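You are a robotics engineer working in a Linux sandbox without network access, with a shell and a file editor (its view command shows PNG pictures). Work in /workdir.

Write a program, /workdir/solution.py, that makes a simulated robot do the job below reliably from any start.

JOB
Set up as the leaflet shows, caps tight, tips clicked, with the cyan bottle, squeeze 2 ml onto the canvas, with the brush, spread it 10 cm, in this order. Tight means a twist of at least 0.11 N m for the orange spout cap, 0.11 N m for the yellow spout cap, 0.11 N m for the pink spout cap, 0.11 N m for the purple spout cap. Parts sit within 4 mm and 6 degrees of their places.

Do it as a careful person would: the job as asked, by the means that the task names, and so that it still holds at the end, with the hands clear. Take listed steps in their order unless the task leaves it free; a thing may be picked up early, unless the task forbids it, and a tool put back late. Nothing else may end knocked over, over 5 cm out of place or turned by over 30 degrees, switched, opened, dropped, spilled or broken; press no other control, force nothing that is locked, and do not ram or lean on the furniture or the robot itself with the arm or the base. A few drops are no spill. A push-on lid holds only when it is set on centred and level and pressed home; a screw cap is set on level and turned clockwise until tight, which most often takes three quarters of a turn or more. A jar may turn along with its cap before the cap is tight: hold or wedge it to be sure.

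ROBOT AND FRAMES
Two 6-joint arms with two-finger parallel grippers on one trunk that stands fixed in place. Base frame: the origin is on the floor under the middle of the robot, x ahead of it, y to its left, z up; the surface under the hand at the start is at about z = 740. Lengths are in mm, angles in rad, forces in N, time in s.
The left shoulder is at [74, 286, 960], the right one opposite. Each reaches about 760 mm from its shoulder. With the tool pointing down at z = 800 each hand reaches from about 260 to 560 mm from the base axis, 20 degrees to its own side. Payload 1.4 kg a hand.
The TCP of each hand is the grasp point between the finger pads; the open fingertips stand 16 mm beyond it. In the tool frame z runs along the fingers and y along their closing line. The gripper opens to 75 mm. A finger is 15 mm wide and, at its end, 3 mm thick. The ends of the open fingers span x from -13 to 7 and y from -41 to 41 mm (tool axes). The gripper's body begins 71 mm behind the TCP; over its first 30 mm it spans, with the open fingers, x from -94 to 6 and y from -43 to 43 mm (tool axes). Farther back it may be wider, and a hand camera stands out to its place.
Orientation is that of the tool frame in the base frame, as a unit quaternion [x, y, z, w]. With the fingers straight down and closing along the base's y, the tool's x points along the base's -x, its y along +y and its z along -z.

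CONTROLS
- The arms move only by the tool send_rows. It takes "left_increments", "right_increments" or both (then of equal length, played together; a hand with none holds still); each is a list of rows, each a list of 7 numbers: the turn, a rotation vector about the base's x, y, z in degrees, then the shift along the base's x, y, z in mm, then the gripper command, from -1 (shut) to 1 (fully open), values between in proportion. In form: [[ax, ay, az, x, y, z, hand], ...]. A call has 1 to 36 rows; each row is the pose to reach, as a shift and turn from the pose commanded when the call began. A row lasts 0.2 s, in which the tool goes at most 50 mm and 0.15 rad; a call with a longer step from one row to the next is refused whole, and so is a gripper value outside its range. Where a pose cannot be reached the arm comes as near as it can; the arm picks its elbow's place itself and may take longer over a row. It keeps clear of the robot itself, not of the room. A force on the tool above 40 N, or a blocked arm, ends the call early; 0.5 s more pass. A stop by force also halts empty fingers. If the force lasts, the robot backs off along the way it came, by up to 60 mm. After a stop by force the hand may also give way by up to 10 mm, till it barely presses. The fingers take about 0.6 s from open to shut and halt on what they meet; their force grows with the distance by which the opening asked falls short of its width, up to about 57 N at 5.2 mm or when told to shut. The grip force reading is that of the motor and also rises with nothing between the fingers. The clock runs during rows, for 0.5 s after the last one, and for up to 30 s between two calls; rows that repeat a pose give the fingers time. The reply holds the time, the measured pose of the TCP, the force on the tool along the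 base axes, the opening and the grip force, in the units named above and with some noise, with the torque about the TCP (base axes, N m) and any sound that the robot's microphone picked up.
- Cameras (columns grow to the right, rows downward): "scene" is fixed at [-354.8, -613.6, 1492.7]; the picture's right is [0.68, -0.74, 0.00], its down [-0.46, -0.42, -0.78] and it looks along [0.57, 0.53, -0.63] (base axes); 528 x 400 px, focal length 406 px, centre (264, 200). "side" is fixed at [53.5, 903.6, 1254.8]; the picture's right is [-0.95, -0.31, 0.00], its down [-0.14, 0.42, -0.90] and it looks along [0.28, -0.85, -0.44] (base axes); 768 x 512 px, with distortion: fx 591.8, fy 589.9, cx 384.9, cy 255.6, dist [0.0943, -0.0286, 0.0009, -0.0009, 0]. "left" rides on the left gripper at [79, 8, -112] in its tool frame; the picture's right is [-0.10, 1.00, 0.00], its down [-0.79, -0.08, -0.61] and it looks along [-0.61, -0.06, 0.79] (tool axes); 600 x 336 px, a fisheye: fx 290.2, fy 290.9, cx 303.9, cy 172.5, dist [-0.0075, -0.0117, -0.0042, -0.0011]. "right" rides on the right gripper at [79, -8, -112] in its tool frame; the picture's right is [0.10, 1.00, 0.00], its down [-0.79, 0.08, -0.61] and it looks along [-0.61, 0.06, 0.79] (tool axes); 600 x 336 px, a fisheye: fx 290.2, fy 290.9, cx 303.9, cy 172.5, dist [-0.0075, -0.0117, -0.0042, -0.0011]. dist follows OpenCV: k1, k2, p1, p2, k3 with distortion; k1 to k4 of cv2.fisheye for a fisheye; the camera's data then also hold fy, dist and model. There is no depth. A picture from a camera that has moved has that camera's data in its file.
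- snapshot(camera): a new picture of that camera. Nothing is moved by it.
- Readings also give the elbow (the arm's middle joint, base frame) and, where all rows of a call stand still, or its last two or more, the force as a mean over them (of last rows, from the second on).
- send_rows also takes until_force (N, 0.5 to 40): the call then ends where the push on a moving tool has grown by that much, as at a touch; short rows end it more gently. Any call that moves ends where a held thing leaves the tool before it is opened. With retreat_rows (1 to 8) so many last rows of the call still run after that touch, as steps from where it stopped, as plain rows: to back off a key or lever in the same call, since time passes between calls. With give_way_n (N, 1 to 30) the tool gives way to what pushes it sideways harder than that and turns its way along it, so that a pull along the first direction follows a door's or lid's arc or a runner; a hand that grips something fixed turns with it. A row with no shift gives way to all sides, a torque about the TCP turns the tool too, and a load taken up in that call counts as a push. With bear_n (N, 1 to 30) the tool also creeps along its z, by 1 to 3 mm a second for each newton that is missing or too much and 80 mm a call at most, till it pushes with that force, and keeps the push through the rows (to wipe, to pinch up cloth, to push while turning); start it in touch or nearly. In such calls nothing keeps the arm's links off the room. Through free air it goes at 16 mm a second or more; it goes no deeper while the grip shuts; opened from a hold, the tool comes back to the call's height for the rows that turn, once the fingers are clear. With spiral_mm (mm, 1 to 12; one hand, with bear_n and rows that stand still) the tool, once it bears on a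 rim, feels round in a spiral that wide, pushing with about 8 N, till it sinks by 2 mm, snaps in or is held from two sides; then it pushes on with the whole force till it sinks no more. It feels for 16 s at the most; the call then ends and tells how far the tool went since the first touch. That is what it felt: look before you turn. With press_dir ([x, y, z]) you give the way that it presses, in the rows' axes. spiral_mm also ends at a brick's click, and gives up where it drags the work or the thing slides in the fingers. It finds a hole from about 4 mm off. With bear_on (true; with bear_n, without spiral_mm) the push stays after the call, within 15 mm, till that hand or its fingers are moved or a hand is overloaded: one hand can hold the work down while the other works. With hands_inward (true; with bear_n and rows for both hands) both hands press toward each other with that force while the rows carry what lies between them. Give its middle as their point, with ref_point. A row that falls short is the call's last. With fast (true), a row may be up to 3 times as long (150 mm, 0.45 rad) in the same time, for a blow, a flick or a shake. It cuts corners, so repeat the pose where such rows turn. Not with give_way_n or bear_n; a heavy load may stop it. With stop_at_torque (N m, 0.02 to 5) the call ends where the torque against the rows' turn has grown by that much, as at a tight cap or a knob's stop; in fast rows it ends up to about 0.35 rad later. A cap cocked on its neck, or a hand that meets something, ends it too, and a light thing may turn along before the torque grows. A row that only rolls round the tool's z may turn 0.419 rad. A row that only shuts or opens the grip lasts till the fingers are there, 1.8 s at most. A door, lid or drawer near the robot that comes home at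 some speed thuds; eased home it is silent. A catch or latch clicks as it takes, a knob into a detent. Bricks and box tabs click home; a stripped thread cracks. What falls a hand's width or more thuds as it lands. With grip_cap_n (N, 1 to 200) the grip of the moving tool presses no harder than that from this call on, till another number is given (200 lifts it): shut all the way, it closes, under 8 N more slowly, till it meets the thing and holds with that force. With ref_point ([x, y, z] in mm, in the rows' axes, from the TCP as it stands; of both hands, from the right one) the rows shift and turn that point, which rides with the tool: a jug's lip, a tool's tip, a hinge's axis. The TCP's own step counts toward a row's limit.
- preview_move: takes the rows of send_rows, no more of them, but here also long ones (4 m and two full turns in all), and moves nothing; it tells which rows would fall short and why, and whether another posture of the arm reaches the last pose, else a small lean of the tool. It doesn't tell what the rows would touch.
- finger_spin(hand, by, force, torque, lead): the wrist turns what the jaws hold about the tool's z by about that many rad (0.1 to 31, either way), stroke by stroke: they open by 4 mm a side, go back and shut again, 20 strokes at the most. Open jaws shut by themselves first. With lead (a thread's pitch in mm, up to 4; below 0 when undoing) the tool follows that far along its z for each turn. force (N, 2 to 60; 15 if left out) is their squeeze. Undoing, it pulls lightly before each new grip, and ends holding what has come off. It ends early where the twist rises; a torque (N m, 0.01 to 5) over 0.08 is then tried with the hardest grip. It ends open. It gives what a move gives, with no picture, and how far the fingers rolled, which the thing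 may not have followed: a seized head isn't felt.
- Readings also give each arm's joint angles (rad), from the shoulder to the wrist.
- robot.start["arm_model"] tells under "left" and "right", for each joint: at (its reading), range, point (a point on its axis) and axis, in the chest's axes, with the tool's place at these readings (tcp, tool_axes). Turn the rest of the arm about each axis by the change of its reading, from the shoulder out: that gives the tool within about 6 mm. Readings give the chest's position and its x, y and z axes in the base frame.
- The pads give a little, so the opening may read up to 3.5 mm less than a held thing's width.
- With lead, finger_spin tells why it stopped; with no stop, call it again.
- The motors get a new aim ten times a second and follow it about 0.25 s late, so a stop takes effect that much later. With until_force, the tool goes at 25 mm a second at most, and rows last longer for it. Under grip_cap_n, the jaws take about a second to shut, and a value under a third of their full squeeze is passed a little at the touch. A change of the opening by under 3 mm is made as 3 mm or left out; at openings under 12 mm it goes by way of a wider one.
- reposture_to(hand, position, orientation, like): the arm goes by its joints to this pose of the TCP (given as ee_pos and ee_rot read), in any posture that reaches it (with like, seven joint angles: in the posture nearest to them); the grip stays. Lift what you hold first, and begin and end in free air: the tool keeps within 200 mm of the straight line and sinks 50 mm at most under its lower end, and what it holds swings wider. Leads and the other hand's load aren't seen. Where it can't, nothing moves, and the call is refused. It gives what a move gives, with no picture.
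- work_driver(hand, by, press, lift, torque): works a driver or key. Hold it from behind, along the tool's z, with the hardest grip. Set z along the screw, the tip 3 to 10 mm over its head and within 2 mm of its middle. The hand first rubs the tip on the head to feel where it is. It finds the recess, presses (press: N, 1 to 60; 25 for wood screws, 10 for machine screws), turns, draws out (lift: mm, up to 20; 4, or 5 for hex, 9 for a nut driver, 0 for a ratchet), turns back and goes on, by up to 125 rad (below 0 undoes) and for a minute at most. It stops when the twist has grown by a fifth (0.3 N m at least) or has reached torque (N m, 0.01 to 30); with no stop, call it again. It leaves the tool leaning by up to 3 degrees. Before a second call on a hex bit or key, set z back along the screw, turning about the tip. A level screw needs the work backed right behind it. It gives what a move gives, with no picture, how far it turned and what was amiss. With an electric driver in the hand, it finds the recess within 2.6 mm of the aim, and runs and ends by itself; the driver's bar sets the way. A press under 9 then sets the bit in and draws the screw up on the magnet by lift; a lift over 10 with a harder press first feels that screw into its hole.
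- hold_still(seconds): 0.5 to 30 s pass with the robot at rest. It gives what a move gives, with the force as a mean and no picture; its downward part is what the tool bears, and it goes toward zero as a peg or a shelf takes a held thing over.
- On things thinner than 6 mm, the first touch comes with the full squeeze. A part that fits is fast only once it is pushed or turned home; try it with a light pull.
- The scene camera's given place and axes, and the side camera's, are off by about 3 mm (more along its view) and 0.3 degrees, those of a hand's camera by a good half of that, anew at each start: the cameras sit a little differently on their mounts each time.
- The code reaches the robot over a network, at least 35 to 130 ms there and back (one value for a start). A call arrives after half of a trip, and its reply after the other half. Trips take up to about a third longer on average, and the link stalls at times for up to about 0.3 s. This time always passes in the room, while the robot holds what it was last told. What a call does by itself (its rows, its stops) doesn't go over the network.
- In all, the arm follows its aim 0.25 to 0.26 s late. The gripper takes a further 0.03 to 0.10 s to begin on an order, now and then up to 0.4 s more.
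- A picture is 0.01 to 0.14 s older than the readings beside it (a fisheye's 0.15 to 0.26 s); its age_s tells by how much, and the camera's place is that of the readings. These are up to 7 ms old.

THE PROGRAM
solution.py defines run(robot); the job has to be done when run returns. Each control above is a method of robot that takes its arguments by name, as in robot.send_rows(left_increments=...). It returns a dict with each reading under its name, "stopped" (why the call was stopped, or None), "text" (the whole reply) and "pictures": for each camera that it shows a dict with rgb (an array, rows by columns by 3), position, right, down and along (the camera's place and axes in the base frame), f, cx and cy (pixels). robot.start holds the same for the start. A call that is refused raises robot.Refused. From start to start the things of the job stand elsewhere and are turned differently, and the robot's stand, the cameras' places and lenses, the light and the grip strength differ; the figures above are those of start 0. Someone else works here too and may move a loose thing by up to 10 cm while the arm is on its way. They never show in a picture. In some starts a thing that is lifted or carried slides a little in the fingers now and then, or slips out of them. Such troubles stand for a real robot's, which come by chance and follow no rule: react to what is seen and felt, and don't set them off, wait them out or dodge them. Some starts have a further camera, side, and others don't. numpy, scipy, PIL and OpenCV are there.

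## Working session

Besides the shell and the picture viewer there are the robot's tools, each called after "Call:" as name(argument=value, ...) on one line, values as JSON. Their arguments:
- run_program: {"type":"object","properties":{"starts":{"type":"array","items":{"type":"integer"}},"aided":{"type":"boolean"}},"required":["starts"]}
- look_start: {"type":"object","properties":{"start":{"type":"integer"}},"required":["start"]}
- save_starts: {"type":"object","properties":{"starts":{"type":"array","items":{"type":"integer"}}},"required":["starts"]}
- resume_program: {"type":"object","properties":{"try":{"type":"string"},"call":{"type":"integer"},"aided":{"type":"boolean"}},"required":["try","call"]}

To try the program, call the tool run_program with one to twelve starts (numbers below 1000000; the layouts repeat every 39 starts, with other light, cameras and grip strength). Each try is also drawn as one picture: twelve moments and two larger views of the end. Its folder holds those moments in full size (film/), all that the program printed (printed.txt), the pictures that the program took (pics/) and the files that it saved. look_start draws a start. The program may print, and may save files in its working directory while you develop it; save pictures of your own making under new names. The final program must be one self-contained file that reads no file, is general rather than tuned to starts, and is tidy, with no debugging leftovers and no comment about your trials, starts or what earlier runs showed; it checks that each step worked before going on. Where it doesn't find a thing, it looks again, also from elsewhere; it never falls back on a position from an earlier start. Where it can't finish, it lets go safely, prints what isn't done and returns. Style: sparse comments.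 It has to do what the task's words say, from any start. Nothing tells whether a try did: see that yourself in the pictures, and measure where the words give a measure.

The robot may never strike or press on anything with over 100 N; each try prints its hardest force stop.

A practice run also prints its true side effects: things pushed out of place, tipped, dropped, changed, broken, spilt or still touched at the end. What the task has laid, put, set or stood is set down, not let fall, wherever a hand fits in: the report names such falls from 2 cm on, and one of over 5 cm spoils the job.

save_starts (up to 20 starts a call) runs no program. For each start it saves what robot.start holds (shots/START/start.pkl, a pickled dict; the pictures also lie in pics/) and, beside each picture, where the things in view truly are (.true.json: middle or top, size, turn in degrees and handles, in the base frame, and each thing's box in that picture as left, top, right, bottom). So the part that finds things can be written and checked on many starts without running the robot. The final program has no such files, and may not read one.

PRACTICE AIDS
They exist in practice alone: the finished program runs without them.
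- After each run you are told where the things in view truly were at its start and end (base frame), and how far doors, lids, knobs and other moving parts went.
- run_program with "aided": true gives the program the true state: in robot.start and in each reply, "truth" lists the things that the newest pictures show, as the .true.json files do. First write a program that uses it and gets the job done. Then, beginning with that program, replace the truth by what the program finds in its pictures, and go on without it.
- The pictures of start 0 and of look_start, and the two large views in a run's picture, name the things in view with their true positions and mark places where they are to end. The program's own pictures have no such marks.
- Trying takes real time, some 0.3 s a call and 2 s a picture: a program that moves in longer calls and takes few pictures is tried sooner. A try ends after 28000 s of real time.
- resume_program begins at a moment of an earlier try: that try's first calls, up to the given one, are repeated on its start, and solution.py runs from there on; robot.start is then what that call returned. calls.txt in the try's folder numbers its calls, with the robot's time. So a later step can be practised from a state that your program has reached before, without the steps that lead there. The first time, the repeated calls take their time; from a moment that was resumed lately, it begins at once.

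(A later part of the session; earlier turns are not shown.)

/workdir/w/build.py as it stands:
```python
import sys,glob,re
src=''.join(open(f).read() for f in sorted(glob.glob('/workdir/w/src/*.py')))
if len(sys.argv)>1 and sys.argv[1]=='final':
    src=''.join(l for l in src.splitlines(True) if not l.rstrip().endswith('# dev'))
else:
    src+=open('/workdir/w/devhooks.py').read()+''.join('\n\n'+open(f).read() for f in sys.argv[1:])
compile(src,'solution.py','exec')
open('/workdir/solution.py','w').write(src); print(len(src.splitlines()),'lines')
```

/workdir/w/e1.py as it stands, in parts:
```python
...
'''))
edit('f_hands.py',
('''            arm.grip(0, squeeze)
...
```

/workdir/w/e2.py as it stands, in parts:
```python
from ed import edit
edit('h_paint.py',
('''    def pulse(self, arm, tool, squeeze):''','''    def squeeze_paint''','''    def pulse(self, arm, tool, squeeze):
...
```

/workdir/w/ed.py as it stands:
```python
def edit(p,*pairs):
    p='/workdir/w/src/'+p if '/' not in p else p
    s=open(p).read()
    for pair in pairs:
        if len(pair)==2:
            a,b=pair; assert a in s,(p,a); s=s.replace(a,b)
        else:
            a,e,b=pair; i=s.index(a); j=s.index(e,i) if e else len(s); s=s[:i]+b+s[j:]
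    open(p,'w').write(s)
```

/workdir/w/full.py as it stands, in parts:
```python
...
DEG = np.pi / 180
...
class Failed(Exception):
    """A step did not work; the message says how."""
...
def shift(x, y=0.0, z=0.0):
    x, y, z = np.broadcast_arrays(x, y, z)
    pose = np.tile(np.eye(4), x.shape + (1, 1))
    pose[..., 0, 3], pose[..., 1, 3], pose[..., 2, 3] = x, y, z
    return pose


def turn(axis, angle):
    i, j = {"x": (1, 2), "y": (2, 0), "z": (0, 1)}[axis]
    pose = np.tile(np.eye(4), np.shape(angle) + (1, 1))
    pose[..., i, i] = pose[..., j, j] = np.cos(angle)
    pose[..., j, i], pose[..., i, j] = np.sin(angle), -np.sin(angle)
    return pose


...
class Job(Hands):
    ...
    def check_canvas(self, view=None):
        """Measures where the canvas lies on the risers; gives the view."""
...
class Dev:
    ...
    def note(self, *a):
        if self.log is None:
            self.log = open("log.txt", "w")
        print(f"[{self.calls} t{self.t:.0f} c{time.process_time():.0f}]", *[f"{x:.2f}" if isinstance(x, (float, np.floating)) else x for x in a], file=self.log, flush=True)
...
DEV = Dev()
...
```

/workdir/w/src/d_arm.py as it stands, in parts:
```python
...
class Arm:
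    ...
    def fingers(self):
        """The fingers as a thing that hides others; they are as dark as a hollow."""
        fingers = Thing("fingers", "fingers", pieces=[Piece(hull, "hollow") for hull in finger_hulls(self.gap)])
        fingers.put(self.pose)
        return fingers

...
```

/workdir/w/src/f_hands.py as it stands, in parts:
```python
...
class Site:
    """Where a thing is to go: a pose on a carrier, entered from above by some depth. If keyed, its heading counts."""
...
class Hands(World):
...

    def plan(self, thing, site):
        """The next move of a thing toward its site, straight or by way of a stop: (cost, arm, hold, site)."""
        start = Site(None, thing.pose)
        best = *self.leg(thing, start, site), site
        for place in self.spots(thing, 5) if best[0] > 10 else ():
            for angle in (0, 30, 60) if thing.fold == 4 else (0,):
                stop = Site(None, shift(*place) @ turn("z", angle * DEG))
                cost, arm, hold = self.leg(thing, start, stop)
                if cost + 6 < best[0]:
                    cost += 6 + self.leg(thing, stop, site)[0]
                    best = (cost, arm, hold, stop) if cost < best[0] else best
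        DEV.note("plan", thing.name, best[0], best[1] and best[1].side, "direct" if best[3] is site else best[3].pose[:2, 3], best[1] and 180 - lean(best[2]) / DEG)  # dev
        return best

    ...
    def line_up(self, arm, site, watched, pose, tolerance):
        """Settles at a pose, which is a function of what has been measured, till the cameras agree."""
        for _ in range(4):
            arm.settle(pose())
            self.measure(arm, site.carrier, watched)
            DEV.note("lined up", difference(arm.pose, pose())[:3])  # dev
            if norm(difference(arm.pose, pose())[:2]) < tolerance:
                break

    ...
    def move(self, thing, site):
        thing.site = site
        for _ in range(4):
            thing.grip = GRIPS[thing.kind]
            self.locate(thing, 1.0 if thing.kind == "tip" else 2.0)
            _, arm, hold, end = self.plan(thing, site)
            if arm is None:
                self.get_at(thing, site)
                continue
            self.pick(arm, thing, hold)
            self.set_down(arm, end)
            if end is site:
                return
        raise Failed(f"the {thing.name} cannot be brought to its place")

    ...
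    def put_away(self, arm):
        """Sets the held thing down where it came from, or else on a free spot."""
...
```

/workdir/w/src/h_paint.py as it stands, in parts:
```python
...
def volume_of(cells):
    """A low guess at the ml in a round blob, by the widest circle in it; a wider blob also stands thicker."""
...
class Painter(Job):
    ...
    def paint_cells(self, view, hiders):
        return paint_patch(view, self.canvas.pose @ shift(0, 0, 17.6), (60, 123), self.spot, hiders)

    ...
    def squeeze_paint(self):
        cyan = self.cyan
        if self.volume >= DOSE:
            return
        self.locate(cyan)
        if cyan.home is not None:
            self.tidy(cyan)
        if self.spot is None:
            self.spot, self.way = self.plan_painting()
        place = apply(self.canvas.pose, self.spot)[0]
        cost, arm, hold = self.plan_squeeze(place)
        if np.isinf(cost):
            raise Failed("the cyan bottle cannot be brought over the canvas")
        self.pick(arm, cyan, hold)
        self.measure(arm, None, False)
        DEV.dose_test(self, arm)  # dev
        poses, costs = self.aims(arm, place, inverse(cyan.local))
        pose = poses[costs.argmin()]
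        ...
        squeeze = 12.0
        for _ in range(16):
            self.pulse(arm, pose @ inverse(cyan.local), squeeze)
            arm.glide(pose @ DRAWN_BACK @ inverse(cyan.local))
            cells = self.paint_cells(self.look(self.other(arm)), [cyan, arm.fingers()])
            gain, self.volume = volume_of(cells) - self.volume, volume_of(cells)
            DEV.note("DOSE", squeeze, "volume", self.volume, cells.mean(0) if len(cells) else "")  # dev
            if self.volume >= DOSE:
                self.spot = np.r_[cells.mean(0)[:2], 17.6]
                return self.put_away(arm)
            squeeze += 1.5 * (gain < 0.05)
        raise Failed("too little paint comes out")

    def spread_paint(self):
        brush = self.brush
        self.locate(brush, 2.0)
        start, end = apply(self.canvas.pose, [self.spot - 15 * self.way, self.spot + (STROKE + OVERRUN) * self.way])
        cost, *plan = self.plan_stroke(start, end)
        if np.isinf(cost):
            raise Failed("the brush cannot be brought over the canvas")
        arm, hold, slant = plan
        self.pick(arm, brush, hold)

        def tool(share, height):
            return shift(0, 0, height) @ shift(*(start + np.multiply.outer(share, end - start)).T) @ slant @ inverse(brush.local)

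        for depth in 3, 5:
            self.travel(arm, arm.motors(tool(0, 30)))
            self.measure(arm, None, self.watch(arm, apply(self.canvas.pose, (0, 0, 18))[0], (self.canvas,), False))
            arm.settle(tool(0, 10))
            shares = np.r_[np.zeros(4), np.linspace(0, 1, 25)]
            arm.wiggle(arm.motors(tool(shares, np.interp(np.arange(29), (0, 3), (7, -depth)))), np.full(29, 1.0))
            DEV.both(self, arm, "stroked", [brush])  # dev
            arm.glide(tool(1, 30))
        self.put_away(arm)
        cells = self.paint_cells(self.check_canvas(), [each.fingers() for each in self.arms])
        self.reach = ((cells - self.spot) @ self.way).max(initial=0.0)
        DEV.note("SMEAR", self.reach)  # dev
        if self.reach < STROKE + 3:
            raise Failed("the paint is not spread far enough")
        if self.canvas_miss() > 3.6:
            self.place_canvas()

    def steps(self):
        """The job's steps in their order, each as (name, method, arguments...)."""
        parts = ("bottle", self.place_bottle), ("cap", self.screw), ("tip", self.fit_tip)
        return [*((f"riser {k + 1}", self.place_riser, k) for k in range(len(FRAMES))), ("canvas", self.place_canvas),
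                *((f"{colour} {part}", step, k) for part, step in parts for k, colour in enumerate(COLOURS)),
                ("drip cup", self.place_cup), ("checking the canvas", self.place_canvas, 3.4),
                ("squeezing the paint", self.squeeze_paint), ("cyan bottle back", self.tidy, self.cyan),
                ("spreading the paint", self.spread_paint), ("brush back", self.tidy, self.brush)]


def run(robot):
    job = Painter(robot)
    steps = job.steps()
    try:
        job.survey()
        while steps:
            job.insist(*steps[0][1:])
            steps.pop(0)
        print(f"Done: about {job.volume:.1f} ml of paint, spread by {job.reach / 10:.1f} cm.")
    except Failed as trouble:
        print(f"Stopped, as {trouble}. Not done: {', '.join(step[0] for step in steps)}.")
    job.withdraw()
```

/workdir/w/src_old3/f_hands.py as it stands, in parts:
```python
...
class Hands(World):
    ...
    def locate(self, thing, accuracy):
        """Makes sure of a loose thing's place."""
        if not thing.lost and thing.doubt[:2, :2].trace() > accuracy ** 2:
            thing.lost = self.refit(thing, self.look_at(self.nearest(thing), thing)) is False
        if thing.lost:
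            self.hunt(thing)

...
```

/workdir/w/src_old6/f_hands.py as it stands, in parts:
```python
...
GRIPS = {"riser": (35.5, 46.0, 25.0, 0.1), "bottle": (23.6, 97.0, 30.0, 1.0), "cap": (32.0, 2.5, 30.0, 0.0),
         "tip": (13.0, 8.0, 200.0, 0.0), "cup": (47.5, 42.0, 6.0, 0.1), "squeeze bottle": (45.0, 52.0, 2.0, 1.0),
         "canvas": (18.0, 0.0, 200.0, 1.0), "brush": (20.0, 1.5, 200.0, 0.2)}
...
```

```bash
cd /workdir/w; cp -r src src_old9; cat > /tmp/e.py <<'EOF'
import sys; sys.path.insert(0,'/workdir/w')
from ed import edit
edit('f_hands.py',
('''    def plan(self, thing, site):
        """The next move of a thing toward its site, straight or by way of a stop: (cost, arm, hold, site)."""''',
'''    def plan(self, thing, site, toll=6.0):
        """The next move of a thing toward its site, straight or, for a toll, by way of a stop: (cost, arm, hold, site)."""'''),
('''if best[0] > 10 else ():
            for angle in (0, 30, 60) if thing.fold == 4 else (0,):
                stop = Site(None, shift(*place) @ turn("z", angle * DEG))''',
'''if best[0] > toll + 4 else ():
            for angle in (0, 30, 60) if thing.fold == 4 else (0, 120, 240) if site.keyed else (0,):
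                stop = Site(None, shift(*place) @ turn("z", angle * DEG), keyed=site.keyed)'''),
('''                if cost + 6 < best[0]:
                    cost += 6 + self.leg''','''                if cost + toll < best[0]:
                    cost += toll + self.leg'''),
('''        for _ in range(4):
            thing.grip = GRIPS[thing.kind]''','''        for toll in 6, 16, 30, 100:
            thing.grip = GRIPS[thing.kind]'''),
('''end = self.plan(thing, site)
''','''end = self.plan(thing, site, toll)
'''),
('''            except Failed as trouble:
                DEV.note("TROUBLE", trouble)  # dev''','''            except (Failed, ValueError) as trouble:
                DEV.note("TROUBLE", type(trouble).__name__, trouble)  # dev'''),
)
edit('h_paint.py',
('''        if self.spot is None:
            self.spot''','''        if self.spot is None:
            self.locate(self.brush, np.inf)
            self.spot'''),
('''                self.spot = np.r_[cells.mean(0)[:2], 17.6]
                return self.put_away(arm)''','''                return self.put_away(arm)'''),
('''    def spread_paint(self):
''','''    def view_paint(self):
        return self.paint_cells(self.check_canvas(), [arm.fingers() for arm in self.arms])

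    def find_paint(self):
        cells = self.view_paint()
        DEV.note("BLOB from above", volume_of(cells) * 1.6 / 1.3, cells.mean(0) if len(cells) else "", self.spot)  # dev
        if len(cells) == 0:
            raise Failed("no paint is seen on the canvas")
        self.spot = np.r_[cells.mean(0)[:2], 17.6]

    def spread_paint(self):
'''),
('''        cells = self.paint_cells(self.check_canvas(), [each.fingers() for each in self.arms])
        self.reach = ((cells - self.spot) @ self.way).max(initial=0.0)''','''        self.reach = ((self.view_paint() - self.spot) @ self.way).max(initial=0.0)'''),
('''                ("spreading the paint", self.spread_paint), ("brush back"''','''                ("finding the paint", self.find_paint), ("spreading the paint", self.spread_paint), ("brush back"'''),
('''    except Failed as trouble:
        print(f"Stopped, as {trouble}. Not done''','''    except Exception as trouble:
        print(f"Stopped: {trouble}. Not done'''),
)
EOF
python /tmp/e.py && grep -n "suppress" src/*.py; cat src/d_arm.py
```

```text
src/f_hands.py:381:            with contextlib.suppress(Failed):
src/f_hands.py:401:            with contextlib.suppress(Failed):


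# ---------------------------------------------------------------- moving an arm

STIFFNESS = np.array([80.0, 80.0, 80.0, 10.0, 10.0, 10.0])
FRICTION = np.array([4.5, 11.0, -11.0, 9.0, -5.0, 4.5]) * 1e-3
FINGER_BALLS = np.array([(3.5, 1.5, 14.5, 2), (-4, 1.5, 12.5, 2), (2.5, 2.5, 3, 3), (-12, 2.5, 1, 3), (1.5, 4, -11, 5),
                         (-10, 4, -11, 5), (-22, 3, -12, 5), (-2, 8, -28, 10), (-28, 5, -28, 9), (-7, 13, -50, 16),
                         (-35, 10, -52, 16), (-7, 13, -64, 16), (-55, 10, -64, 18)], float)
HAND_BALLS = np.vstack([np.c_[grid((-12, -44, -76), (-26, 0, 26), [-86]), np.full(9, 23)],
                        [(-44, 0, -115, 36), (-44, 0, -150, 38), (8, 0, -113, 13), (32, 0, -113, 12), (56, 0, -113, 12)]])


def ramp(length, stride):
    """Shares of a way for successive rows, easing in and out."""
    count = max(int(np.ceil(length / stride)), 1)
    speeds = np.r_[0.5, np.ones(count - 1), 0.5] if count < 3 else np.r_[0.35, 0.7, np.ones(count - 2), 0.65, 0.3]
    return np.cumsum(speeds) / speeds.sum()


class Arm:
    """One arm. Its joints are springs with friction, so a force is made by aiming them past their goals."""

    def __init__(self, robot, calibration, side):
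        self.robot, self.calibration, self.side = robot, calibration, side
        self.read(robot.start)
        self.goal, self.aim, self.opening = self.q, self.q, self.gap
        self.drift, self.trim, self.bias, self.bare_bias = np.zeros((4, 6))
        self.force, self.adrift, self.heard = np.zeros(3), False, ""
        self.held, self.hold, self.grasp, self.held_gap = None, None, None, 0.0

    def read(self, reply):
        pose = rigid(reply[self.side + "_ee_pos"], Rotation.from_quat(reply[self.side + "_ee_rot"]).as_matrix())
        self.q = solve_joints(inverse(FEET[self.side]) @ pose)
        self.gap = reply[self.side + "_finger_gap"]

    @property
    def pose(self):
        return self.calibration.tool(self.side, self.q, self.drift, self.trim)

    @property
    def target(self):
        return self.calibration.tool(self.side, self.goal, self.drift, self.trim)

    def motors(self, poses):
        return self.calibration.motors(self.side, poses, self.drift, self.trim)

    def fingers(self):
        """The fingers as a thing that hides others; they are as dark as a hollow."""
        fingers = Thing("fingers", "fingers", pieces=[Piece(hull, "hollow") for hull in finger_hulls(self.gap)])
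        fingers.put(self.pose)
        return fingers

    def balls(self, q, gap, load=True):
        """Centres and radii of balls that cover the fingers, the hand, what it holds, and the arm."""
        frames = links(q + self.calibration.joint_error(self.side, q, 0.0) + self.trim)
        shoulder, elbow, pitch, yaw, tool = (self.calibration.foot(self.side) @ frame for frame in frames)
        finger = FINGER_BALLS + (0, gap / 2, 0, 0)
        hand = np.vstack([np.stack([finger, finger * (1, -1, 1, 1)], 1).reshape(-1, 4), HAND_BALLS,
                          np.r_[self.calibration.mount(self.side)[:3, 3], 16]])
        if load and self.held is not None:
            filling = self.held.balls()
            hand = np.vstack([hand, np.c_[apply(self.held.local, filling[:, :3]), filling[:, 3]]])
        centres = [apply(tool, hand[:, :3]), apply(yaw, [(0, 0, 0), (0, 0, 35)]),
                   apply(pitch, [(0, 0, 0)]), apply(elbow @ turn("y", q[..., 2] - np.pi / 2), grid((0, 60, 120, 180), [0], [50])),
                   apply(shoulder @ turn("y", q[..., 1]), grid([0], [0], (140, 200, 264)))]
        return np.concatenate(centres, -2), np.r_[hand[:, 3], np.full(10, 45.0)]

    def windup(self, q, force):
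        """How far the aims must lead the joints for the tool to exert a force."""
        places = links(q[..., None, :] + np.vstack([np.zeros(6), np.eye(6) * 1e-5]))[-1][..., :3, 3]
        return ((places[..., 1:, :] - places[..., :1, :]) * force[..., None, :]).sum(-1) / 1e-2 / STIFFNESS

    def play(self, path, opening=None, force=None, rest=0, shake=0.0, **options):
        """Goes through joint angles, one set a row; tells whether it got through.

        Opening and force may be given for each row; a single force is built up evenly on the way.
        """
        path, force = np.array(path), self.force if force is None else np.asarray(force, float)
        if joint_room(path).min() < min(joint_room(self.goal), 0) - 0.01:
            raise Failed("a place is out of reach")
        forces = force if force.ndim > 1 else np.linspace(self.force, force, len(path) + 1)[1:]
        openings = np.broadcast_to(self.opening if opening is None else opening, len(path))
        rows = np.c_[path + self.windup(path, forces) + self.bias + shake, openings]
        for q in path:
            self.drift, self.goal = np.clip(self.drift + (q - self.goal) / 0.0016, -1, 1), q
        self.force = forces[-1]
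        return self.send(np.vstack([rows] + [rows[-1]] * rest), **options)

    def send(self, wanted, **options):
        """Sends rows of joint aims and opening, split where a step is too long."""
        rows, last = [], self.aim
        for aim, opening in zip(np.clip(wanted[:, :6], JOINT_LOW - 0.03, JOINT_HIGH + 0.03), wanted[:, 6]):
            step = difference(*links(np.array([aim, last]))[-1])
            count = 1 + int(max(norm(step[:3]) / 47, norm(step[3:]) / 0.14))
            rows += [np.r_[between, opening] for between in np.linspace(last, aim, count + 1)[1:]]
            last = aim
        self.heard = ""
        through = all(self.call(part, **options) for part in np.array_split(np.array(rows), 1 + (len(rows) - 1) // 36))
        if not through:
            self.find_aim(0 if self.held else self.gap + 4)
        if self.held and self.gap < 0.6 * self.held_gap:
            thing, pose = self.held, self.held.pose
            self.forget(shift(*pose[:2, 3], thing.level) @ turn("z", heading(pose)))
            thing.lost = True
            raise Failed(f"the {thing.name} slipped from the fingers")
        return through

    def find_aim(self, opening):
        """A stop or a pose out of reach changes the robot's aim; the arm shows the new one once it is shaken to rest."""
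        self.goal, self.aim, self.force, self.adrift = self.q, self.q + self.bias, np.zeros(3), False
        shake = np.outer(np.r_[np.linspace(2.3, 0.5, 10) * (-1) ** np.arange(10), 0], FRICTION)
        self.call(np.c_[self.aim + shake, np.full(len(shake), opening)])
        self.goal, self.aim = self.q, self.q + self.bias

    def call(self, rows, **options):
        steps = difference(links(rows[:, :6])[-1], links(self.aim)[-1])
        increments = np.c_[steps[:, 3:] / DEG, steps[:, :3], np.clip(rows[:, 6] / 37.5 - 1, -1, 1)]
        try:
            reply = self.robot.send_rows(**{self.side + "_increments": increments.tolist()}, **options)
        except self.robot.Refused as refusal:
            self.goal, self.force = self.q, np.zeros(3)
            raise Failed(f"a move was refused: {refusal}") from refusal
        self.read(reply)
        self.aim, self.opening = rows[-1, :6], rows[-1, 6]
        self.heard += " ".join(line for line in reply["text"].splitlines() if line.startswith("heard"))
        self.adrift |= "out of reach" in reply["text"]
        DEV.sent(self, reply, options)  # dev
        return not reply["stopped"]

    def follow(self, corners, stride=36.0, **options):
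        """Goes straight in joint space from corner to corner."""
        if self.adrift:
            self.find_aim(self.opening)
        corners = np.vstack([self.goal, corners])
        length = np.r_[0, np.cumsum(joint_way(corners[:-1], corners[1:]) + 1e-6)]
        at = ramp(length[-1], stride) * length[-1]
        return self.play(np.stack([np.interp(at, length, c) for c in corners.T], 1), **options)

    def glide(self, pose, stride=12.0, **options):
        """Goes straight to a pose."""
        step = difference(pose, self.target)
        shares = ramp(max(norm(step[:3]), 250 * norm(step[3:])), stride)
        return self.play(self.motors(nudged(self.target, shares[:, None] * step)), **options)

    def wiggle(self, path, amplitudes):
        """Goes along a path with a shake that takes the friction out of the joints."""
        shake = np.outer(np.r_[amplitudes * (-1) ** np.arange(len(path)), 0], FRICTION)
        through = self.play(np.vstack([path, path[-1]]), shake=shake)
        self.drift = np.zeros(6)
        return through

    def settle(self, pose):
        """Comes to rest at a near pose, and learns from the miss."""
        if self.adrift:
            self.find_aim(self.opening)
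        self.drift = np.zeros(6)
        want = self.motors(pose)
        lead = int(joint_way(self.goal, want) / 10)
        path = np.vstack([np.linspace(self.goal, want, lead + 2)[1:], np.tile(want, (10, 1))])
        if self.wiggle(path, np.r_[np.zeros(lead), np.linspace(2.3, 0.5, 11)]):
            miss = difference(pose, self.pose)
            DEV.note("settle", miss * (1, 1, 1, 1000, 1000, 1000))  # dev
            if norm(miss[:3]) > 20:
                raise Failed("something is in the hand's way")
            self.bias = self.bias + (not self.adrift) * np.interp(norm(miss[:2]), (0.8, 2.5), (0.3, 0.8)) * (want - self.q)

    def take(self, thing, hold, miss=np.eye(4)):
        thing.carrier, thing.local = self, inverse(hold @ miss)
        self.held, self.hold, self.grasp, self.held_gap, self.bare_bias = thing, hold, thing.local, self.gap, self.bias

    def forget(self, pose, carrier=None):
        """Notes that the held thing is now at a pose of its own."""
        self.held.put(pose, carrier)
        self.held.doubt = resting(self.held, 2.0)
        self.held, self.bias = None, self.bare_bias

    def grip(self, opening, squeeze=None):
        return self.send(np.r_[self.aim, opening][None], **({} if squeeze is None else {"grip_cap_n": squeeze}))


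def joint_way(a, b):
    """About how far the hand goes between two sets of joint angles."""
    return norm((a - b) * (450, 400, 350, 330, 330, 300))
```

```bash
cd /workdir/w; sed -i 's/with contextlib.suppress(Failed):/with contextlib.suppress(Failed, ValueError):/' src/f_hands.py; python build.py y5.py; ls /workdir/runs | tail -70 | tr '\n' ' '; cat t20.py; head -c 1500 /workdir/runs/029_start14/calls.txt; time timeout 500 python t20.py 026_start28 2>&1 | tail -15
```

```text
2522 lines
021_start27 021_start5 021_start6 022_start0 022_start1 022_start15 022_start27 022_start35 022_start6 023_start1 023_start15 023_start23 023_start27 023_start5 023_start6 024_start0 024_start1 024_start10 024_start15 024_start2 024_start23 024_start27 024_start3 024_start35 024_start36 024_start5 024_start6 025_start13 025_start14 025_start16 025_start17 025_start18 025_start19 025_start20 025_start21 025_start22 025_start24 025_start25 025_start26 026_start18 026_start22 026_start28 026_start29 026_start30 026_start31 026_start32 026_start33 026_start34 026_start35 026_start37 026_start38 027_start25 028_start0 028_start25 028_start3 028_start6 029_start13 029_start14 029_start17 029_start22 029_start25 029_start26 029_start28 029_start3 030_start13 030_start22 031_start13 031_start22 032_start13 033_start22 from mock import *
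run=sys.argv[1]; s=int(run.split('start')[1])
w,m=mock_world(f'/workdir/runs/{run}/state_survey.pkl',s%39)
def ch(arm,cap): return cap.local[2,3]
w.cap_height=ch
full.paint_patch=lambda view,surface,halves,place,hiders: (lambda c:c[norm(c[:,:2])<14]+np.r_[place[:2],0])(grid(np.arange(-15,15,.5),np.arange(-15,15,.5),[1]))
def timed(f,*a):
    t,c,n=m.t,time.process_time(),m.n; f(*a); print(f.__name__,a,'sim %.0f cpu %.1f pics %d'%(m.t-t,time.process_time()-c,m.n-n),flush=True)
for k in range(4): timed(w.place_riser,k)
timed(w.place_canvas)
for f in (w.place_bottle,w.screw,w.fit_tip):
    for k in range(4): timed(f,k)
timed(w.place_cup); timed(w.squeeze_paint); timed(w.spread_paint); print(m.t,m.n,time.process_time())
1 4.1 s send_rows
2 7.1 s send_rows
3 10.9 s send_rows
4 11.1 s snapshot
5 14.0 s send_rows
6 14.1 s snapshot
7 17.1 s send_rows
8 17.2 s snapshot
9 21.8 s send_rows
10 21.9 s snapshot
11 25.4 s send_rows
12 25.5 s snapshot
13 28.6 s send_rows
14 32.0 s send_rows
15 32.1 s snapshot
16 35.2 s send_rows
17 35.3 s snapshot
18 38.2 s send_rows
19 38.3 s snapshot
20 41.2 s send_rows
21 41.3 s snapshot
22 44.4 s send_rows
23 44.5 s snapshot
24 48.0 s send_rows
25 48.1 s snapshot
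26 50.9 s send_rows
27 85.9 s send_rows
28 86.0 s snapshot
29 90.1 s send_rows
30 92.2 s send_rows
31 95.2 s send_rows
32 96.8 s send_rows
33 98.4 s send_rows
34 103.1 s send_rows
35 107.3 s send_rows
36 107.4 s snapshot
37 107.6 s snapshot
38 112.5 s send_rows
39 112.6 s snapshot
40 112.8 s snapshot
41 120.1 s send_rows
42 121.3 s send_rows
43 122.4 s send_rows
44 124.0 s send_rows
45 124.1 s snapshot
46 124.3 s snapshot
47 128.2 s send_rows
48 128.4 s snapshot
49 132.5 s send_rows
50 134.5 s send_rows
51 136.1 s send_rows
52 137.8 s send_rows
53 143.3 s send_rows
54 147.0 s send_rows
55 147.1 s snapshot
56 147.2 s snapshot
57 151.7 s send_rows
58 151.7 s snapshot
59 151.9 s snapshot
60 159.2 s send_rows
61 160.5 s send_rows
62 161.3 s send_rows
63 162.9 s send_rows
64 163.1 s snapshot
65 163.2 s snapshot
66 167.3 s send_rows
67 167.4 s snapshot
68 171.5 s send_rows
69 173.5 s send_rows
70 175.2 s send_rows
71 176.8 s send_rows
72 180.4 s send_rows
73 187.2 s send_rows
74 190.6 s send_rows
75 190.7 s snapsfit_tip (1,) sim 109 cpu 11.2 pics 14
fit_tip (2,) sim 82 cpu 7.6 pics 11
fit_tip (3,) sim 39 cpu 3.3 pics 7
place_cup () sim 38 cpu 1.6 pics 7
squeeze_paint () sim 90 cpu 5.4 pics 11
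Traceback (most recent call last):
  File "/workdir/w/t20.py", line 13, in <module>
    timed(w.place_cup); timed(w.squeeze_paint); timed(w.spread_paint); print(m.t,m.n,time.process_time())
                                                ~~~~~^^^^^^^^^^^^^^^^
  File "/workdir/w/t20.py", line 8, in timed
    t,c,n=m.t,time.process_time(),m.n; f(*a); print(f.__name__,a,'sim %.0f cpu %.1f pics %d'%(m.t-t,time.process_time()-c,m.n-n),flush=True)
                                       ~^^^^
  File "/workdir/w/full.py", line 2311, in spread_paint
    raise Failed("the paint is not spread far enough")
full.Failed: the paint is not spread far enough
real	1m22.158s
user	1m23.404s
sys	0m0.739s
```

Call:
run_program(starts=[43,46,47,48,50,51])

```text
start 43: the program ran to its end; ended at 1700 s after 697 calls; force stops 0; side effects: none; picture: runs/034_start43/film.png
truly, at the start (base frame, mm): stool riser middle [436.0, 575.0, 770.0], turned 90.0 degrees; stool riser middle [340.0, 249.0, 770.0], turned 114.0 degrees; stool riser middle [409.0, 419.0, 770.0], turned -146.0 degrees; stool riser middle [425.0, 291.0, 770.0], turned -73.0 degrees; canvas middle [560.0, 385.0, 799.0], turned -90.0 degrees; short orange bottle middle [333.0, -166.0, 795.0], turned -136.0 degrees; short yellow bottle middle [721.0, -260.0, 795.0], turned 40.0 degrees; short pink bottle middle [443.0, -165.0, 795.0], turned -175.0 degrees; short purple bottle middle [373.0, -395.0, 795.0], turned 8.0 degrees; small drip cup middle [472.0, -475.0, 770.0], turned 168.0 degrees; orange spout cap middle [639.0, -440.0, 760.0], turned 39.0 degrees; orange spout tip middle [572.0, -233.0, 749.0], turned 68.0 degrees; yellow spout cap middle [485.0, -241.0, 760.0], turned 104.0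 degrees; yellow spout tip middle [305.0, -74.0, 749.0], turned 90.0 degrees; pink spout cap middle [538.0, -177.0, 760.0], turned -108.0 degrees; pink spout tip middle [379.0, -319.0, 749.0], turned 125.0 degrees
truly, at the end (base frame, mm): stool riser middle [437.0, -55.0, 784.0], turned 90.0 degrees; stool riser middle [436.0, 154.0, 784.0], turned 90.0 degrees; stool riser middle [521.0, -56.0, 784.0], turned -180.0 degrees; stool riser middle [521.0, 156.0, 784.0], turned -90.0 degrees; canvas middle [478.0, 52.0, 823.0], turned -90.0 degrees; short orange bottle middle [608.0, 185.0, 809.0], turned 128.0 degrees; short yellow bottle middle [608.0, 118.0, 809.0], turned -42.0 degrees; short pink bottle middle [607.0, 50.0, 809.0], turned 57.0 degrees; short purple bottle middle [608.0, -17.0, 809.0], turned -52.0 degrees; small drip cup middle [608.0, -85.0, 784.0], turned -142.0 degrees; orange spout cap middle [608.0, 185.0, 871.0], turned 6.0 degrees; orange spout tip middle [608.0, 185.0, 891.0], turned 128.0 degrees; yellow spout cap middle [608.0, 118.0, 871.0], turned 49.0 degrees; yellow spout tip middle [608.0, 118.0, 891.0], turned 130.0 degrees; pink spout cap middle [607.0, 50.0, 871.0], turned 114.0 degrees; pink spout tip middle [607.0, 50.0, 891.0], turned -166.0 degrees
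volume 2.50 reach 111

start 46: the program ran to its end; ended at 1621 s after 648 calls; force stops 0; side effects: none; picture: runs/034_start46/film.png
truly, at the start (base frame, mm): stool riser middle [409.0, 340.0, 770.0], turned 84.0 degrees; stool riser middle [432.0, 484.0, 770.0], turned 64.0 degrees; stool riser middle [346.0, 443.0, 770.0], turned 74.0 degrees; stool riser middle [447.0, 248.0, 770.0], turned 112.0 degrees; canvas middle [560.0, 335.0, 799.0], turned -90.0 degrees; short orange bottle middle [524.0, -233.0, 795.0], turned 111.0 degrees; short yellow bottle middle [414.0, -224.0, 795.0], turned -78.0 degrees; short pink bottle middle [346.0, -299.0, 795.0], turned -59.0 degrees; short purple bottle middle [325.0, -218.0, 795.0], turned -67.0 degrees; small drip cup middle [382.0, -529.0, 770.0], turned 74.0 degrees; orange spout cap middle [621.0, -463.0, 760.0], turned 12.0 degrees; orange spout tip middle [405.0, -428.0, 749.0], turned -105.0 degrees; yellow spout cap middle [535.0, -422.0, 760.0], turned -76.0 degrees; yellow spout tip middle [615.0, -364.0, 749.0], turned 39.0 degrees; pink spout cap middle [331.0, -126.0, 760.0], turned 115.0 degrees; pink spout tip middle [367.0, -465.0, 749.0], turned 103.0 degrees
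truly, at the end (base frame, mm): stool riser middle [521.0, 104.0, 784.0], turned 90.0 degrees; stool riser middle [437.0, -105.0, 784.0], turned 0.0 degrees; stool riser middle [437.0, 105.0, 784.0], turned 90.0 degrees; stool riser middle [520.0, -105.0, 784.0], turned 90.0 degrees; canvas middle [477.0, -1.0, 823.0], turned -90.0 degrees; short orange bottle middle [609.0, 137.0, 809.0], turned -94.0 degrees; short yellow bottle middle [608.0, 67.0, 809.0], turned 134.0 degrees; short pink bottle middle [609.0, 0.0, 809.0], turned 134.0 degrees; short purple bottle middle [608.0, -69.0, 809.0], turned 100.0 degrees; small drip cup middle [608.0, -136.0, 784.0], turned 151.0 degrees; orange spout cap middle [609.0, 137.0, 871.0], turned -103.0 degrees; orange spout tip middle [609.0, 137.0, 891.0], turned -13.0 degrees; yellow spout cap middle [608.0, 67.0, 871.0], turned 154.0 degrees; yellow spout tip middle [608.0, 67.0, 891.0], turned 84.0 degrees; pink spout cap middle [609.0, 0.0, 871.0], turned -14.0 degrees; pink spout tip middle [609.0, 0.0, 891.0], turned 164.0 degrees
volume 2.25 reach 121

start 47: the program ran to its end; ended at 1818 s after 738 calls; force stops 0; side effects: none; picture: runs/034_start47/film.png
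truly, at the start (base frame, mm): stool riser middle [406.0, 334.0, 770.0], turned -21.0 degrees; stool riser middle [377.0, 244.0, 770.0], turned 171.0 degrees; stool riser middle [474.0, 588.0, 770.0], turned 97.0 degrees; stool riser middle [441.0, 434.0, 770.0], turned -141.0 degrees; canvas middle [610.0, 435.0, 799.0], turned -90.0 degrees; short orange bottle middle [367.0, -331.0, 795.0], turned 34.0 degrees; short yellow bottle middle [534.0, -145.0, 795.0], turned -86.0 degrees; short pink bottle middle [562.0, -291.0, 795.0], turned -119.0 degrees; short purple bottle middle [412.0, -464.0, 795.0], turned -130.0 degrees; small drip cup middle [541.0, -410.0, 770.0], turned -152.0 degrees; orange spout cap middle [715.0, -158.0, 760.0], turned 98.0 degrees; orange spout tip middle [343.0, 152.0, 749.0], turned -109.0 degrees; yellow spout cap middle [421.0, -245.0, 760.0], turned 113.0 degrees; yellow spout tip middle [459.0, -358.0, 749.0], turned 143.0 degrees; pink spout cap middle [638.0, -320.0, 760.0], turned -159.0 degrees; pink spout tip middle [491.0, -275.0, 749.0], turned 82.0 degrees
truly, at the end (base frame, mm): stool riser middle [487.0, -4.0, 784.0], turned 0.0 degrees; stool riser middle [571.0, 206.0, 784.0], turned 180.0 degrees; stool riser middle [487.0, 206.0, 784.0], turned 90.0 degrees; stool riser middle [571.0, -4.0, 784.0], turned 180.0 degrees; canvas middle [529.0, 101.0, 823.0], turned -90.0 degrees; short orange bottle middle [657.0, 236.0, 809.0], turned -91.0 degrees; short yellow bottle middle [659.0, 167.0, 809.0], turned 168.0 degrees; short pink bottle middle [659.0, 101.0, 809.0], turned 147.0 degrees; short purple bottle middle [659.0, 32.0, 809.0], turned -160.0 degrees; small drip cup middle [658.0, -35.0, 784.0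], turned -131.0 degrees; orange spout cap middle [657.0, 236.0, 871.0], turned -14.0 degrees; orange spout tip middle [657.0, 236.0, 891.0], turned -99.0 degrees; yellow spout cap middle [659.0, 167.0, 871.0], turned 5.0 degrees; yellow spout tip middle [659.0, 167.0, 891.0], turned -147.0 degrees; pink spout cap middle [659.0, 101.0, 871.0], turned 105.0 degrees; pink spout tip middle [659.0, 101.0, 891.0], turned 126.0 degrees
volume 2.78 reach 115

start 48: the program ran to its end; ended at 1539 s after 619 calls; force stops 0; side effects: none; picture: runs/034_start48/film.png
truly, at the start (base frame, mm): stool riser middle [348.0, 472.0, 770.0], turned -111.0 degrees; stool riser middle [424.0, 330.0, 770.0], turned 83.0 degrees; stool riser middle [438.0, 235.0, 770.0], turned 38.0 degrees; stool riser middle [336.0, 328.0, 770.0], turned 10.0 degrees; canvas middle [560.0, 335.0, 799.0], turned -90.0 degrees; short orange bottle middle [532.0, -226.0, 795.0], turned 21.0 degrees; short yellow bottle middle [401.0, -308.0, 795.0], turned -90.0 degrees; short pink bottle middle [419.0, -502.0, 795.0], turned 1.0 degrees; short purple bottle middle [364.0, -409.0, 795.0], turned -120.0 degrees; small drip cup middle [493.0, -428.0, 770.0], turned -23.0 degrees; orange spout cap middle [668.0, -477.0, 760.0], turned -3.0 degrees; orange spout tip middle [512.0, -307.0, 749.0], turned -64.0 degrees; yellow spout cap middle [326.0, -275.0, 760.0], turned 81.0 degrees; yellow spout tip middle [646.0, -256.0, 749.0], turned -164.0 degrees; pink spout cap middle [303.0, -165.0, 760.0], turned -64.0 degrees; pink spout tip middle [566.0, -291.0, 749.0], turned -25.0 degrees
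truly, at the end (base frame, mm): stool riser middle [437.0, -106.0, 784.0], turned -180.0 degrees; stool riser middle [521.0, 104.0, 784.0], turned 90.0 degrees; stool riser middle [522.0, -104.0, 784.0], turned 0.0 degrees; stool riser middle [437.0, 104.0, 784.0], turned -1.0 degrees; canvas middle [477.0, 0.0, 823.0], turned -88.0 degrees; short orange bottle middle [609.0, 136.0, 809.0], turned -135.0 degrees; short yellow bottle middle [609.0, 69.0, 809.0], turned -134.0 degrees; short pink bottle middle [608.0, 1.0, 809.0], turned -98.0 degrees; short purple bottle middle [608.0, -68.0, 809.0], turned 159.0 degrees; small drip cup middle [608.0, -135.0, 784.0], turned 25.0 degrees; orange spout cap middle [609.0, 136.0, 871.0], turned -72.0 degrees; orange spout tip middle [609.0, 136.0, 891.0], turned -35.0 degrees; yellow spout cap middle [609.0, 69.0, 871.0], turned 33.0 degrees; yellow spout tip middle [609.0, 69.0, 891.0], turned -134.0 degrees; pink spout cap middle [608.0, 1.0, 871.0], turned -167.0 degrees; pink spout tip middle [608.0, 1.0, 891.0], turned 14.0 degrees
volume 2.28 reach 115

start 50: the program ran to its end; ended at 1654 s after 662 calls; force stops 0; side effects: none; picture: runs/034_start50/film.png
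truly, at the start (base frame, mm): stool riser middle [337.0, 549.0, 770.0], turned 134.0 degrees; stool riser middle [384.0, 443.0, 770.0], turned 138.0 degrees; stool riser middle [273.0, 440.0, 770.0], turned -74.0 degrees; stool riser middle [383.0, 324.0, 770.0], turned 86.0 degrees; canvas middle [510.0, 385.0, 799.0], turned -90.0 degrees; short orange bottle middle [265.0, -364.0, 795.0], turned 161.0 degrees; short yellow bottle middle [434.0, -235.0, 795.0], turned 21.0 degrees; short pink bottle middle [314.0, -255.0, 795.0], turned 125.0 degrees; short purple bottle middle [633.0, -291.0, 795.0], turned -129.0 degrees; small drip cup middle [465.0, -375.0, 770.0], turned -90.0 degrees; orange spout cap middle [590.0, -396.0, 760.0], turned 169.0 degrees; orange spout tip middle [397.0, -437.0, 749.0], turned 97.0 degrees; yellow spout cap middle [403.0, -311.0, 760.0], turned 34.0 degrees; yellow spout tip middle [404.0, -174.0, 749.0], turned -111.0 degrees; pink spout cap middle [482.0, -506.0, 760.0], turned -42.0 degrees; purple spout cap middle [536.0, -250.0, 760.0], turned -154.0 degrees
truly, at the end (base frame, mm): stool riser middle [469.0, -56.0, 784.0], turned 90.0 degrees; stool riser middle [387.0, -56.0, 784.0], turned 90.0 degrees; stool riser middle [385.0, 155.0, 784.0], turned -89.0 degrees; stool riser middle [471.0, 155.0, 784.0], turned 90.0 degrees; canvas middle [426.0, 49.0, 823.0], turned -88.0 degrees; short orange bottle middle [559.0, 185.0, 809.0], turned 72.0 degrees; short yellow bottle middle [558.0, 117.0, 809.0], turned -93.0 degrees; short pink bottle middle [558.0, 50.0, 809.0], turned 20.0 degrees; short purple bottle middle [558.0, -17.0, 809.0], turned -128.0 degrees; small drip cup middle [558.0, -85.0, 784.0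], turned -10.0 degrees; orange spout cap middle [559.0, 185.0, 871.0], turned 139.0 degrees; orange spout tip middle [559.0, 185.0, 891.0], turned -143.0 degrees; yellow spout cap middle [558.0, 117.0, 871.0], turned -32.0 degrees; yellow spout tip middle [558.0, 117.0, 891.0], turned -82.0 degrees; pink spout cap middle [558.0, 50.0, 871.0], turned -127.0 degrees; pink spout tip middle [558.0, 50.0, 891.0], turned -11.0 degrees
volume 2.21 reach 158

start 51: the program ran to its end; ended at 1581 s after 610 calls; force stops 0; side effects: none; picture: runs/034_start51/film.png
truly, at the start (base frame, mm): stool riser middle [508.0, 576.0, 770.0], turned 81.0 degrees; stool riser middle [423.0, 316.0, 770.0], turned -101.0 degrees; stool riser middle [354.0, 406.0, 770.0], turned -152.0 degrees; stool riser middle [331.0, 327.0, 770.0], turned -45.0 degrees; canvas middle [560.0, 385.0, 799.0], turned -90.0 degrees; short orange bottle middle [328.0, -452.0, 795.0], turned -174.0 degrees; short yellow bottle middle [635.0, -348.0, 795.0], turned 130.0 degrees; short pink bottle middle [322.0, -294.0, 795.0], turned -99.0 degrees; short purple bottle middle [470.0, -408.0, 795.0], turned 163.0 degrees; small drip cup middle [665.0, -489.0, 770.0], turned -66.0 degrees; orange spout cap middle [407.0, -440.0, 760.0], turned -8.0 degrees; orange spout tip middle [513.0, -160.0, 749.0], turned 52.0 degrees; yellow spout cap middle [332.0, -165.0, 760.0], turned -45.0 degrees; yellow spout tip middle [370.0, 43.0, 749.0], turned 56.0 degrees; pink spout cap middle [318.0, -98.0, 760.0], turned -67.0 degrees; pink spout tip middle [664.0, -254.0, 749.0], turned 1.0 degrees
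truly, at the end (base frame, mm): stool riser middle [437.0, 155.0, 784.0], turned 90.0 degrees; stool riser middle [521.0, -55.0, 784.0], turned -90.0 degrees; stool riser middle [521.0, 154.0, 784.0], turned 180.0 degrees; stool riser middle [437.0, -55.0, 784.0], turned -90.0 degrees; canvas middle [479.0, 51.0, 823.0], turned -91.0 degrees; short orange bottle middle [607.0, 186.0, 809.0], turned 117.0 degrees; short yellow bottle middle [608.0, 117.0, 809.0], turned 15.0 degrees; short pink bottle middle [609.0, 50.0, 809.0], turned -147.0 degrees; short purple bottle middle [609.0, -18.0, 809.0], turned 17.0 degrees; small drip cup middle [608.0, -85.0, 784.0], turned -25.0 degrees; orange spout cap middle [607.0, 186.0, 871.0], turned -58.0 degrees; orange spout tip middle [607.0, 186.0, 891.0], turned 62.0 degrees; yellow spout cap middle [608.0, 117.0, 871.0], turned -169.0 degrees; yellow spout tip middle [608.0, 117.0, 891.0], turned 37.0 degrees; pink spout cap middle [609.0, 50.0, 871.0], turned -116.0 degrees; pink spout tip middle [609.0, 50.0, 891.0], turned -9.0 degrees
volume 2.05 reach 114
```

```bash
cd /workdir/runs; for s in 43 46 47 48 50 51; do echo "== $s"; grep -hE "TROUBLE|GAVE|CRASH|SLID|DOSE|BLOB|SMEAR|PLACED canvas" 034_start$s/log.txt | cut -c1-170; done; ls 034_start43/film
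```

```text
== 43
[140 t325 c76] TROUBLE Failed the canvas is not on the risers
[173 t389 c82] PLACED canvas [ 0.43  1.69  0.    0.    0.   -0.27]  [478.94  43.99]
[619 t1526 c149] PLACED canvas [-1.29  1.19  0.    0.    0.    0.01]  [478.57  44.22]
[637 t1567 c151] DOSE 12.00 volume 0.79 [-17.46  63.75   1.  ]
[642 t1573 c151] DOSE 12.00 volume 1.50 [-18.04  63.85   1.  ]
[647 t1579 c152] DOSE 12.00 volume 2.50 [-17.67  62.94   1.  ]
[659 t1610 c152] PLACED canvas [-0.62  2.91  0.    0.    0.   -0.04]  [478.66  44.06]
[659 t1610 c152] BLOB from above 1.40 [-16.96  57.33   1.  ] [-15.   55.   17.6]
[692 t1687 c157] PLACED canvas [-0.03  3.68  0.    0.    0.    0.22]  [478.66  44.06]
[692 t1687 c157] SMEAR 111.33
[693 t1687 c157] PLACED canvas [-0.25  2.34  0.    0.    0.   -0.  ]  [478.66  44.06]
== 46
[55 t146 c68]   slid? riser 7.00 0.91 0.34 SLID
[85 t210 c73] TROUBLE Failed the riser does not sit in its place
[156 t358 c85] PLACED canvas [-0.81 -0.92  0.    0.    0.    0.16]  [471.12   6.24]
[576 t1458 c143] PLACED canvas [-1.17 -1.92  0.    0.    0.    0.03]  [469.68   6.14]
[594 t1497 c145] DOSE 12.00 volume 0.87 [-20.09  66.02   1.  ]
[599 t1504 c146] DOSE 12.00 volume 2.25 [-19.78  65.97   1.  ]
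[611 t1532 c147] PLACED canvas [-1.48 -0.12  0.    0.    0.    0.33]  [470.21   5.45]
[611 t1532 c147] BLOB from above 2.63 [-21.3   62.24   1.  ] [-15.   55.   17.6]
[644 t1608 c150] PLACED canvas [-1.72 -0.19  0.    0.    0.    0.23]  [470.21   5.45]
[644 t1608 c151] SMEAR 121.24
== 47
[128 t295 c75] PLACED canvas [-0.42  0.77  0.    0.    0.   -0.24]  [518.63 100.5 ]
[202 t453 c90] TROUBLE Failed the fingers missed the pink bottle
[248 t558 c100]   slid? purple bottle 5.00 0.79 0.20 SLID
[661 t1639 c154] PLACED canvas [ 0.08  2.01  0.    0.    0.   -0.28]  [518.58 100.49]
[679 t1682 c157] DOSE 12.00 volume 0.75 [-20.89 -42.62   1.  ]
[684 t1688 c157] DOSE 12.00 volume 1.71 [-20.72 -42.41   1.  ]
[689 t1694 c157] DOSE 12.00 volume 2.78 [-19.94 -43.     1.  ]
[701 t1725 c159] PLACED canvas [0.08 1.18 0.   0.   0.   0.08]  [518.36 100.15]
[701 t1725 c159] BLOB from above 3.36 [-21.44 -43.26   1.  ] [-15.  -55.   17.6]
[735 t1811 c163] PLACED canvas [ 0.54  2.37  0.    0.    0.   -0.2 ]  [518.93 100.2 ]
[735 t1811 c164] SMEAR 115.26
== 48
[55 t142 c68]   slid? riser 5.00 0.82 0.21 SLID
[84 t207 c73]   slid? riser 7.00 0.81 0.29 SLID
[141 t333 c83] PLACED canvas [-1.86 -1.26  0.    0.    0.    1.57]  [480.75  -1.86]
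[419 t1138 c122] TROUBLE Failed the orange tip has been moved
[550 t1388 c144] PLACED canvas [-1.2  -0.55  0.    0.    0.    1.62]  [480.28  -1.23]
[567 t1426 c146] DOSE 12.00 volume 1.31 [-7.65 49.87  1.  ]
[572 t1432 c147] DOSE 12.00 volume 2.28 [-7.72 52.27  1.  ]
[584 t1462 c148] PLACED canvas [-0.73 -1.17  0.    0.    0.    1.59]  [480.28  -1.23]
[584 t1462 c148] BLOB from above 2.64 [-9.7  46.98  1.  ] [-15.   55.   17.6]
[616 t1531 c152] PLACED canvas [-1.43 -2.43  0.    0.    0.    1.65]  [480.84  -1.4 ]
[616 t1531 c152] SMEAR 115.48
== 50
[131 t318 c82] PLACED canvas [-2.33 -1.1   0.    0.    0.    1.5 ]  [433.55  49.27]
[553 t1397 c149] PLACED canvas [-2.31 -0.99  0.    0.    0.    1.89]  [433.5   49.59]
[571 t1444 c151] DOSE 12.00 volume 1.09 [-7.83 50.25  1.  ]
[576 t1451 c151] DOSE 12.00 volume 2.21 [-8.98 51.19  1.  ]
[588 t1485 c153] PLACED canvas [-2.66 -0.24  0.    0.    0.    1.63]  [433.15  49.16]
[588 t1485 c153] BLOB from above 2.42 [-10.24  46.7    1.  ] [-15.   55.   17.6]
[613 t1545 c157] PLACED canvas [-3.02 -1.36  0.    0.    0.    1.67]  [433.23  49.03]
[613 t1545 c157] SMEAR 158.20
[618 t1550 c158] TROUBLE Failed the brush has been moved
== 51
[37 t106 c66]   slid? riser 4.00 0.83 0.14 SLID
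[56 t146 c69]   slid? riser 6.00 0.79 0.17 SLID
[136 t329 c82] PLACED canvas [ 0.56 -0.89  0.    0.    0.   -1.33]  [474.54  52.64]
[269 t623 c106]   slid? orange cap 3.00 0.81 0.14 SLID
[541 t1417 c142] PLACED canvas [-0.39  1.16  0.    0.    0.   -1.16]  [474.17  51.64]
[559 t1457 c145] DOSE 12.00 volume 0.79 [-17.98 -51.47   1.  ]
[564 t1464 c145] DOSE 12.00 volume 2.05 [-17.86 -50.57   1.  ]
[575 t1492 c146] PLACED canvas [-0.6   0.73  0.    0.    0.   -1.14]  [474.56  51.94]
[575 t1492 c146] BLOB from above 2.54 [-18.06 -51.64   1.  ] [-15.  -55.   17.6]
[607 t1574 c150] PLACED canvas [-0.06  2.77  0.    0.    0.   -1.27]  [474.9   52.15]
[607 t1574 c150] SMEAR 114.14
00_0s.png
01_40s.png
02_131s.png
03_188s.png
04_273s.png
05_380s.png
06_594s.png
07_840s.png
08_1045s.png
09_1226s.png
10_1511s.png
11_1700s.png
```

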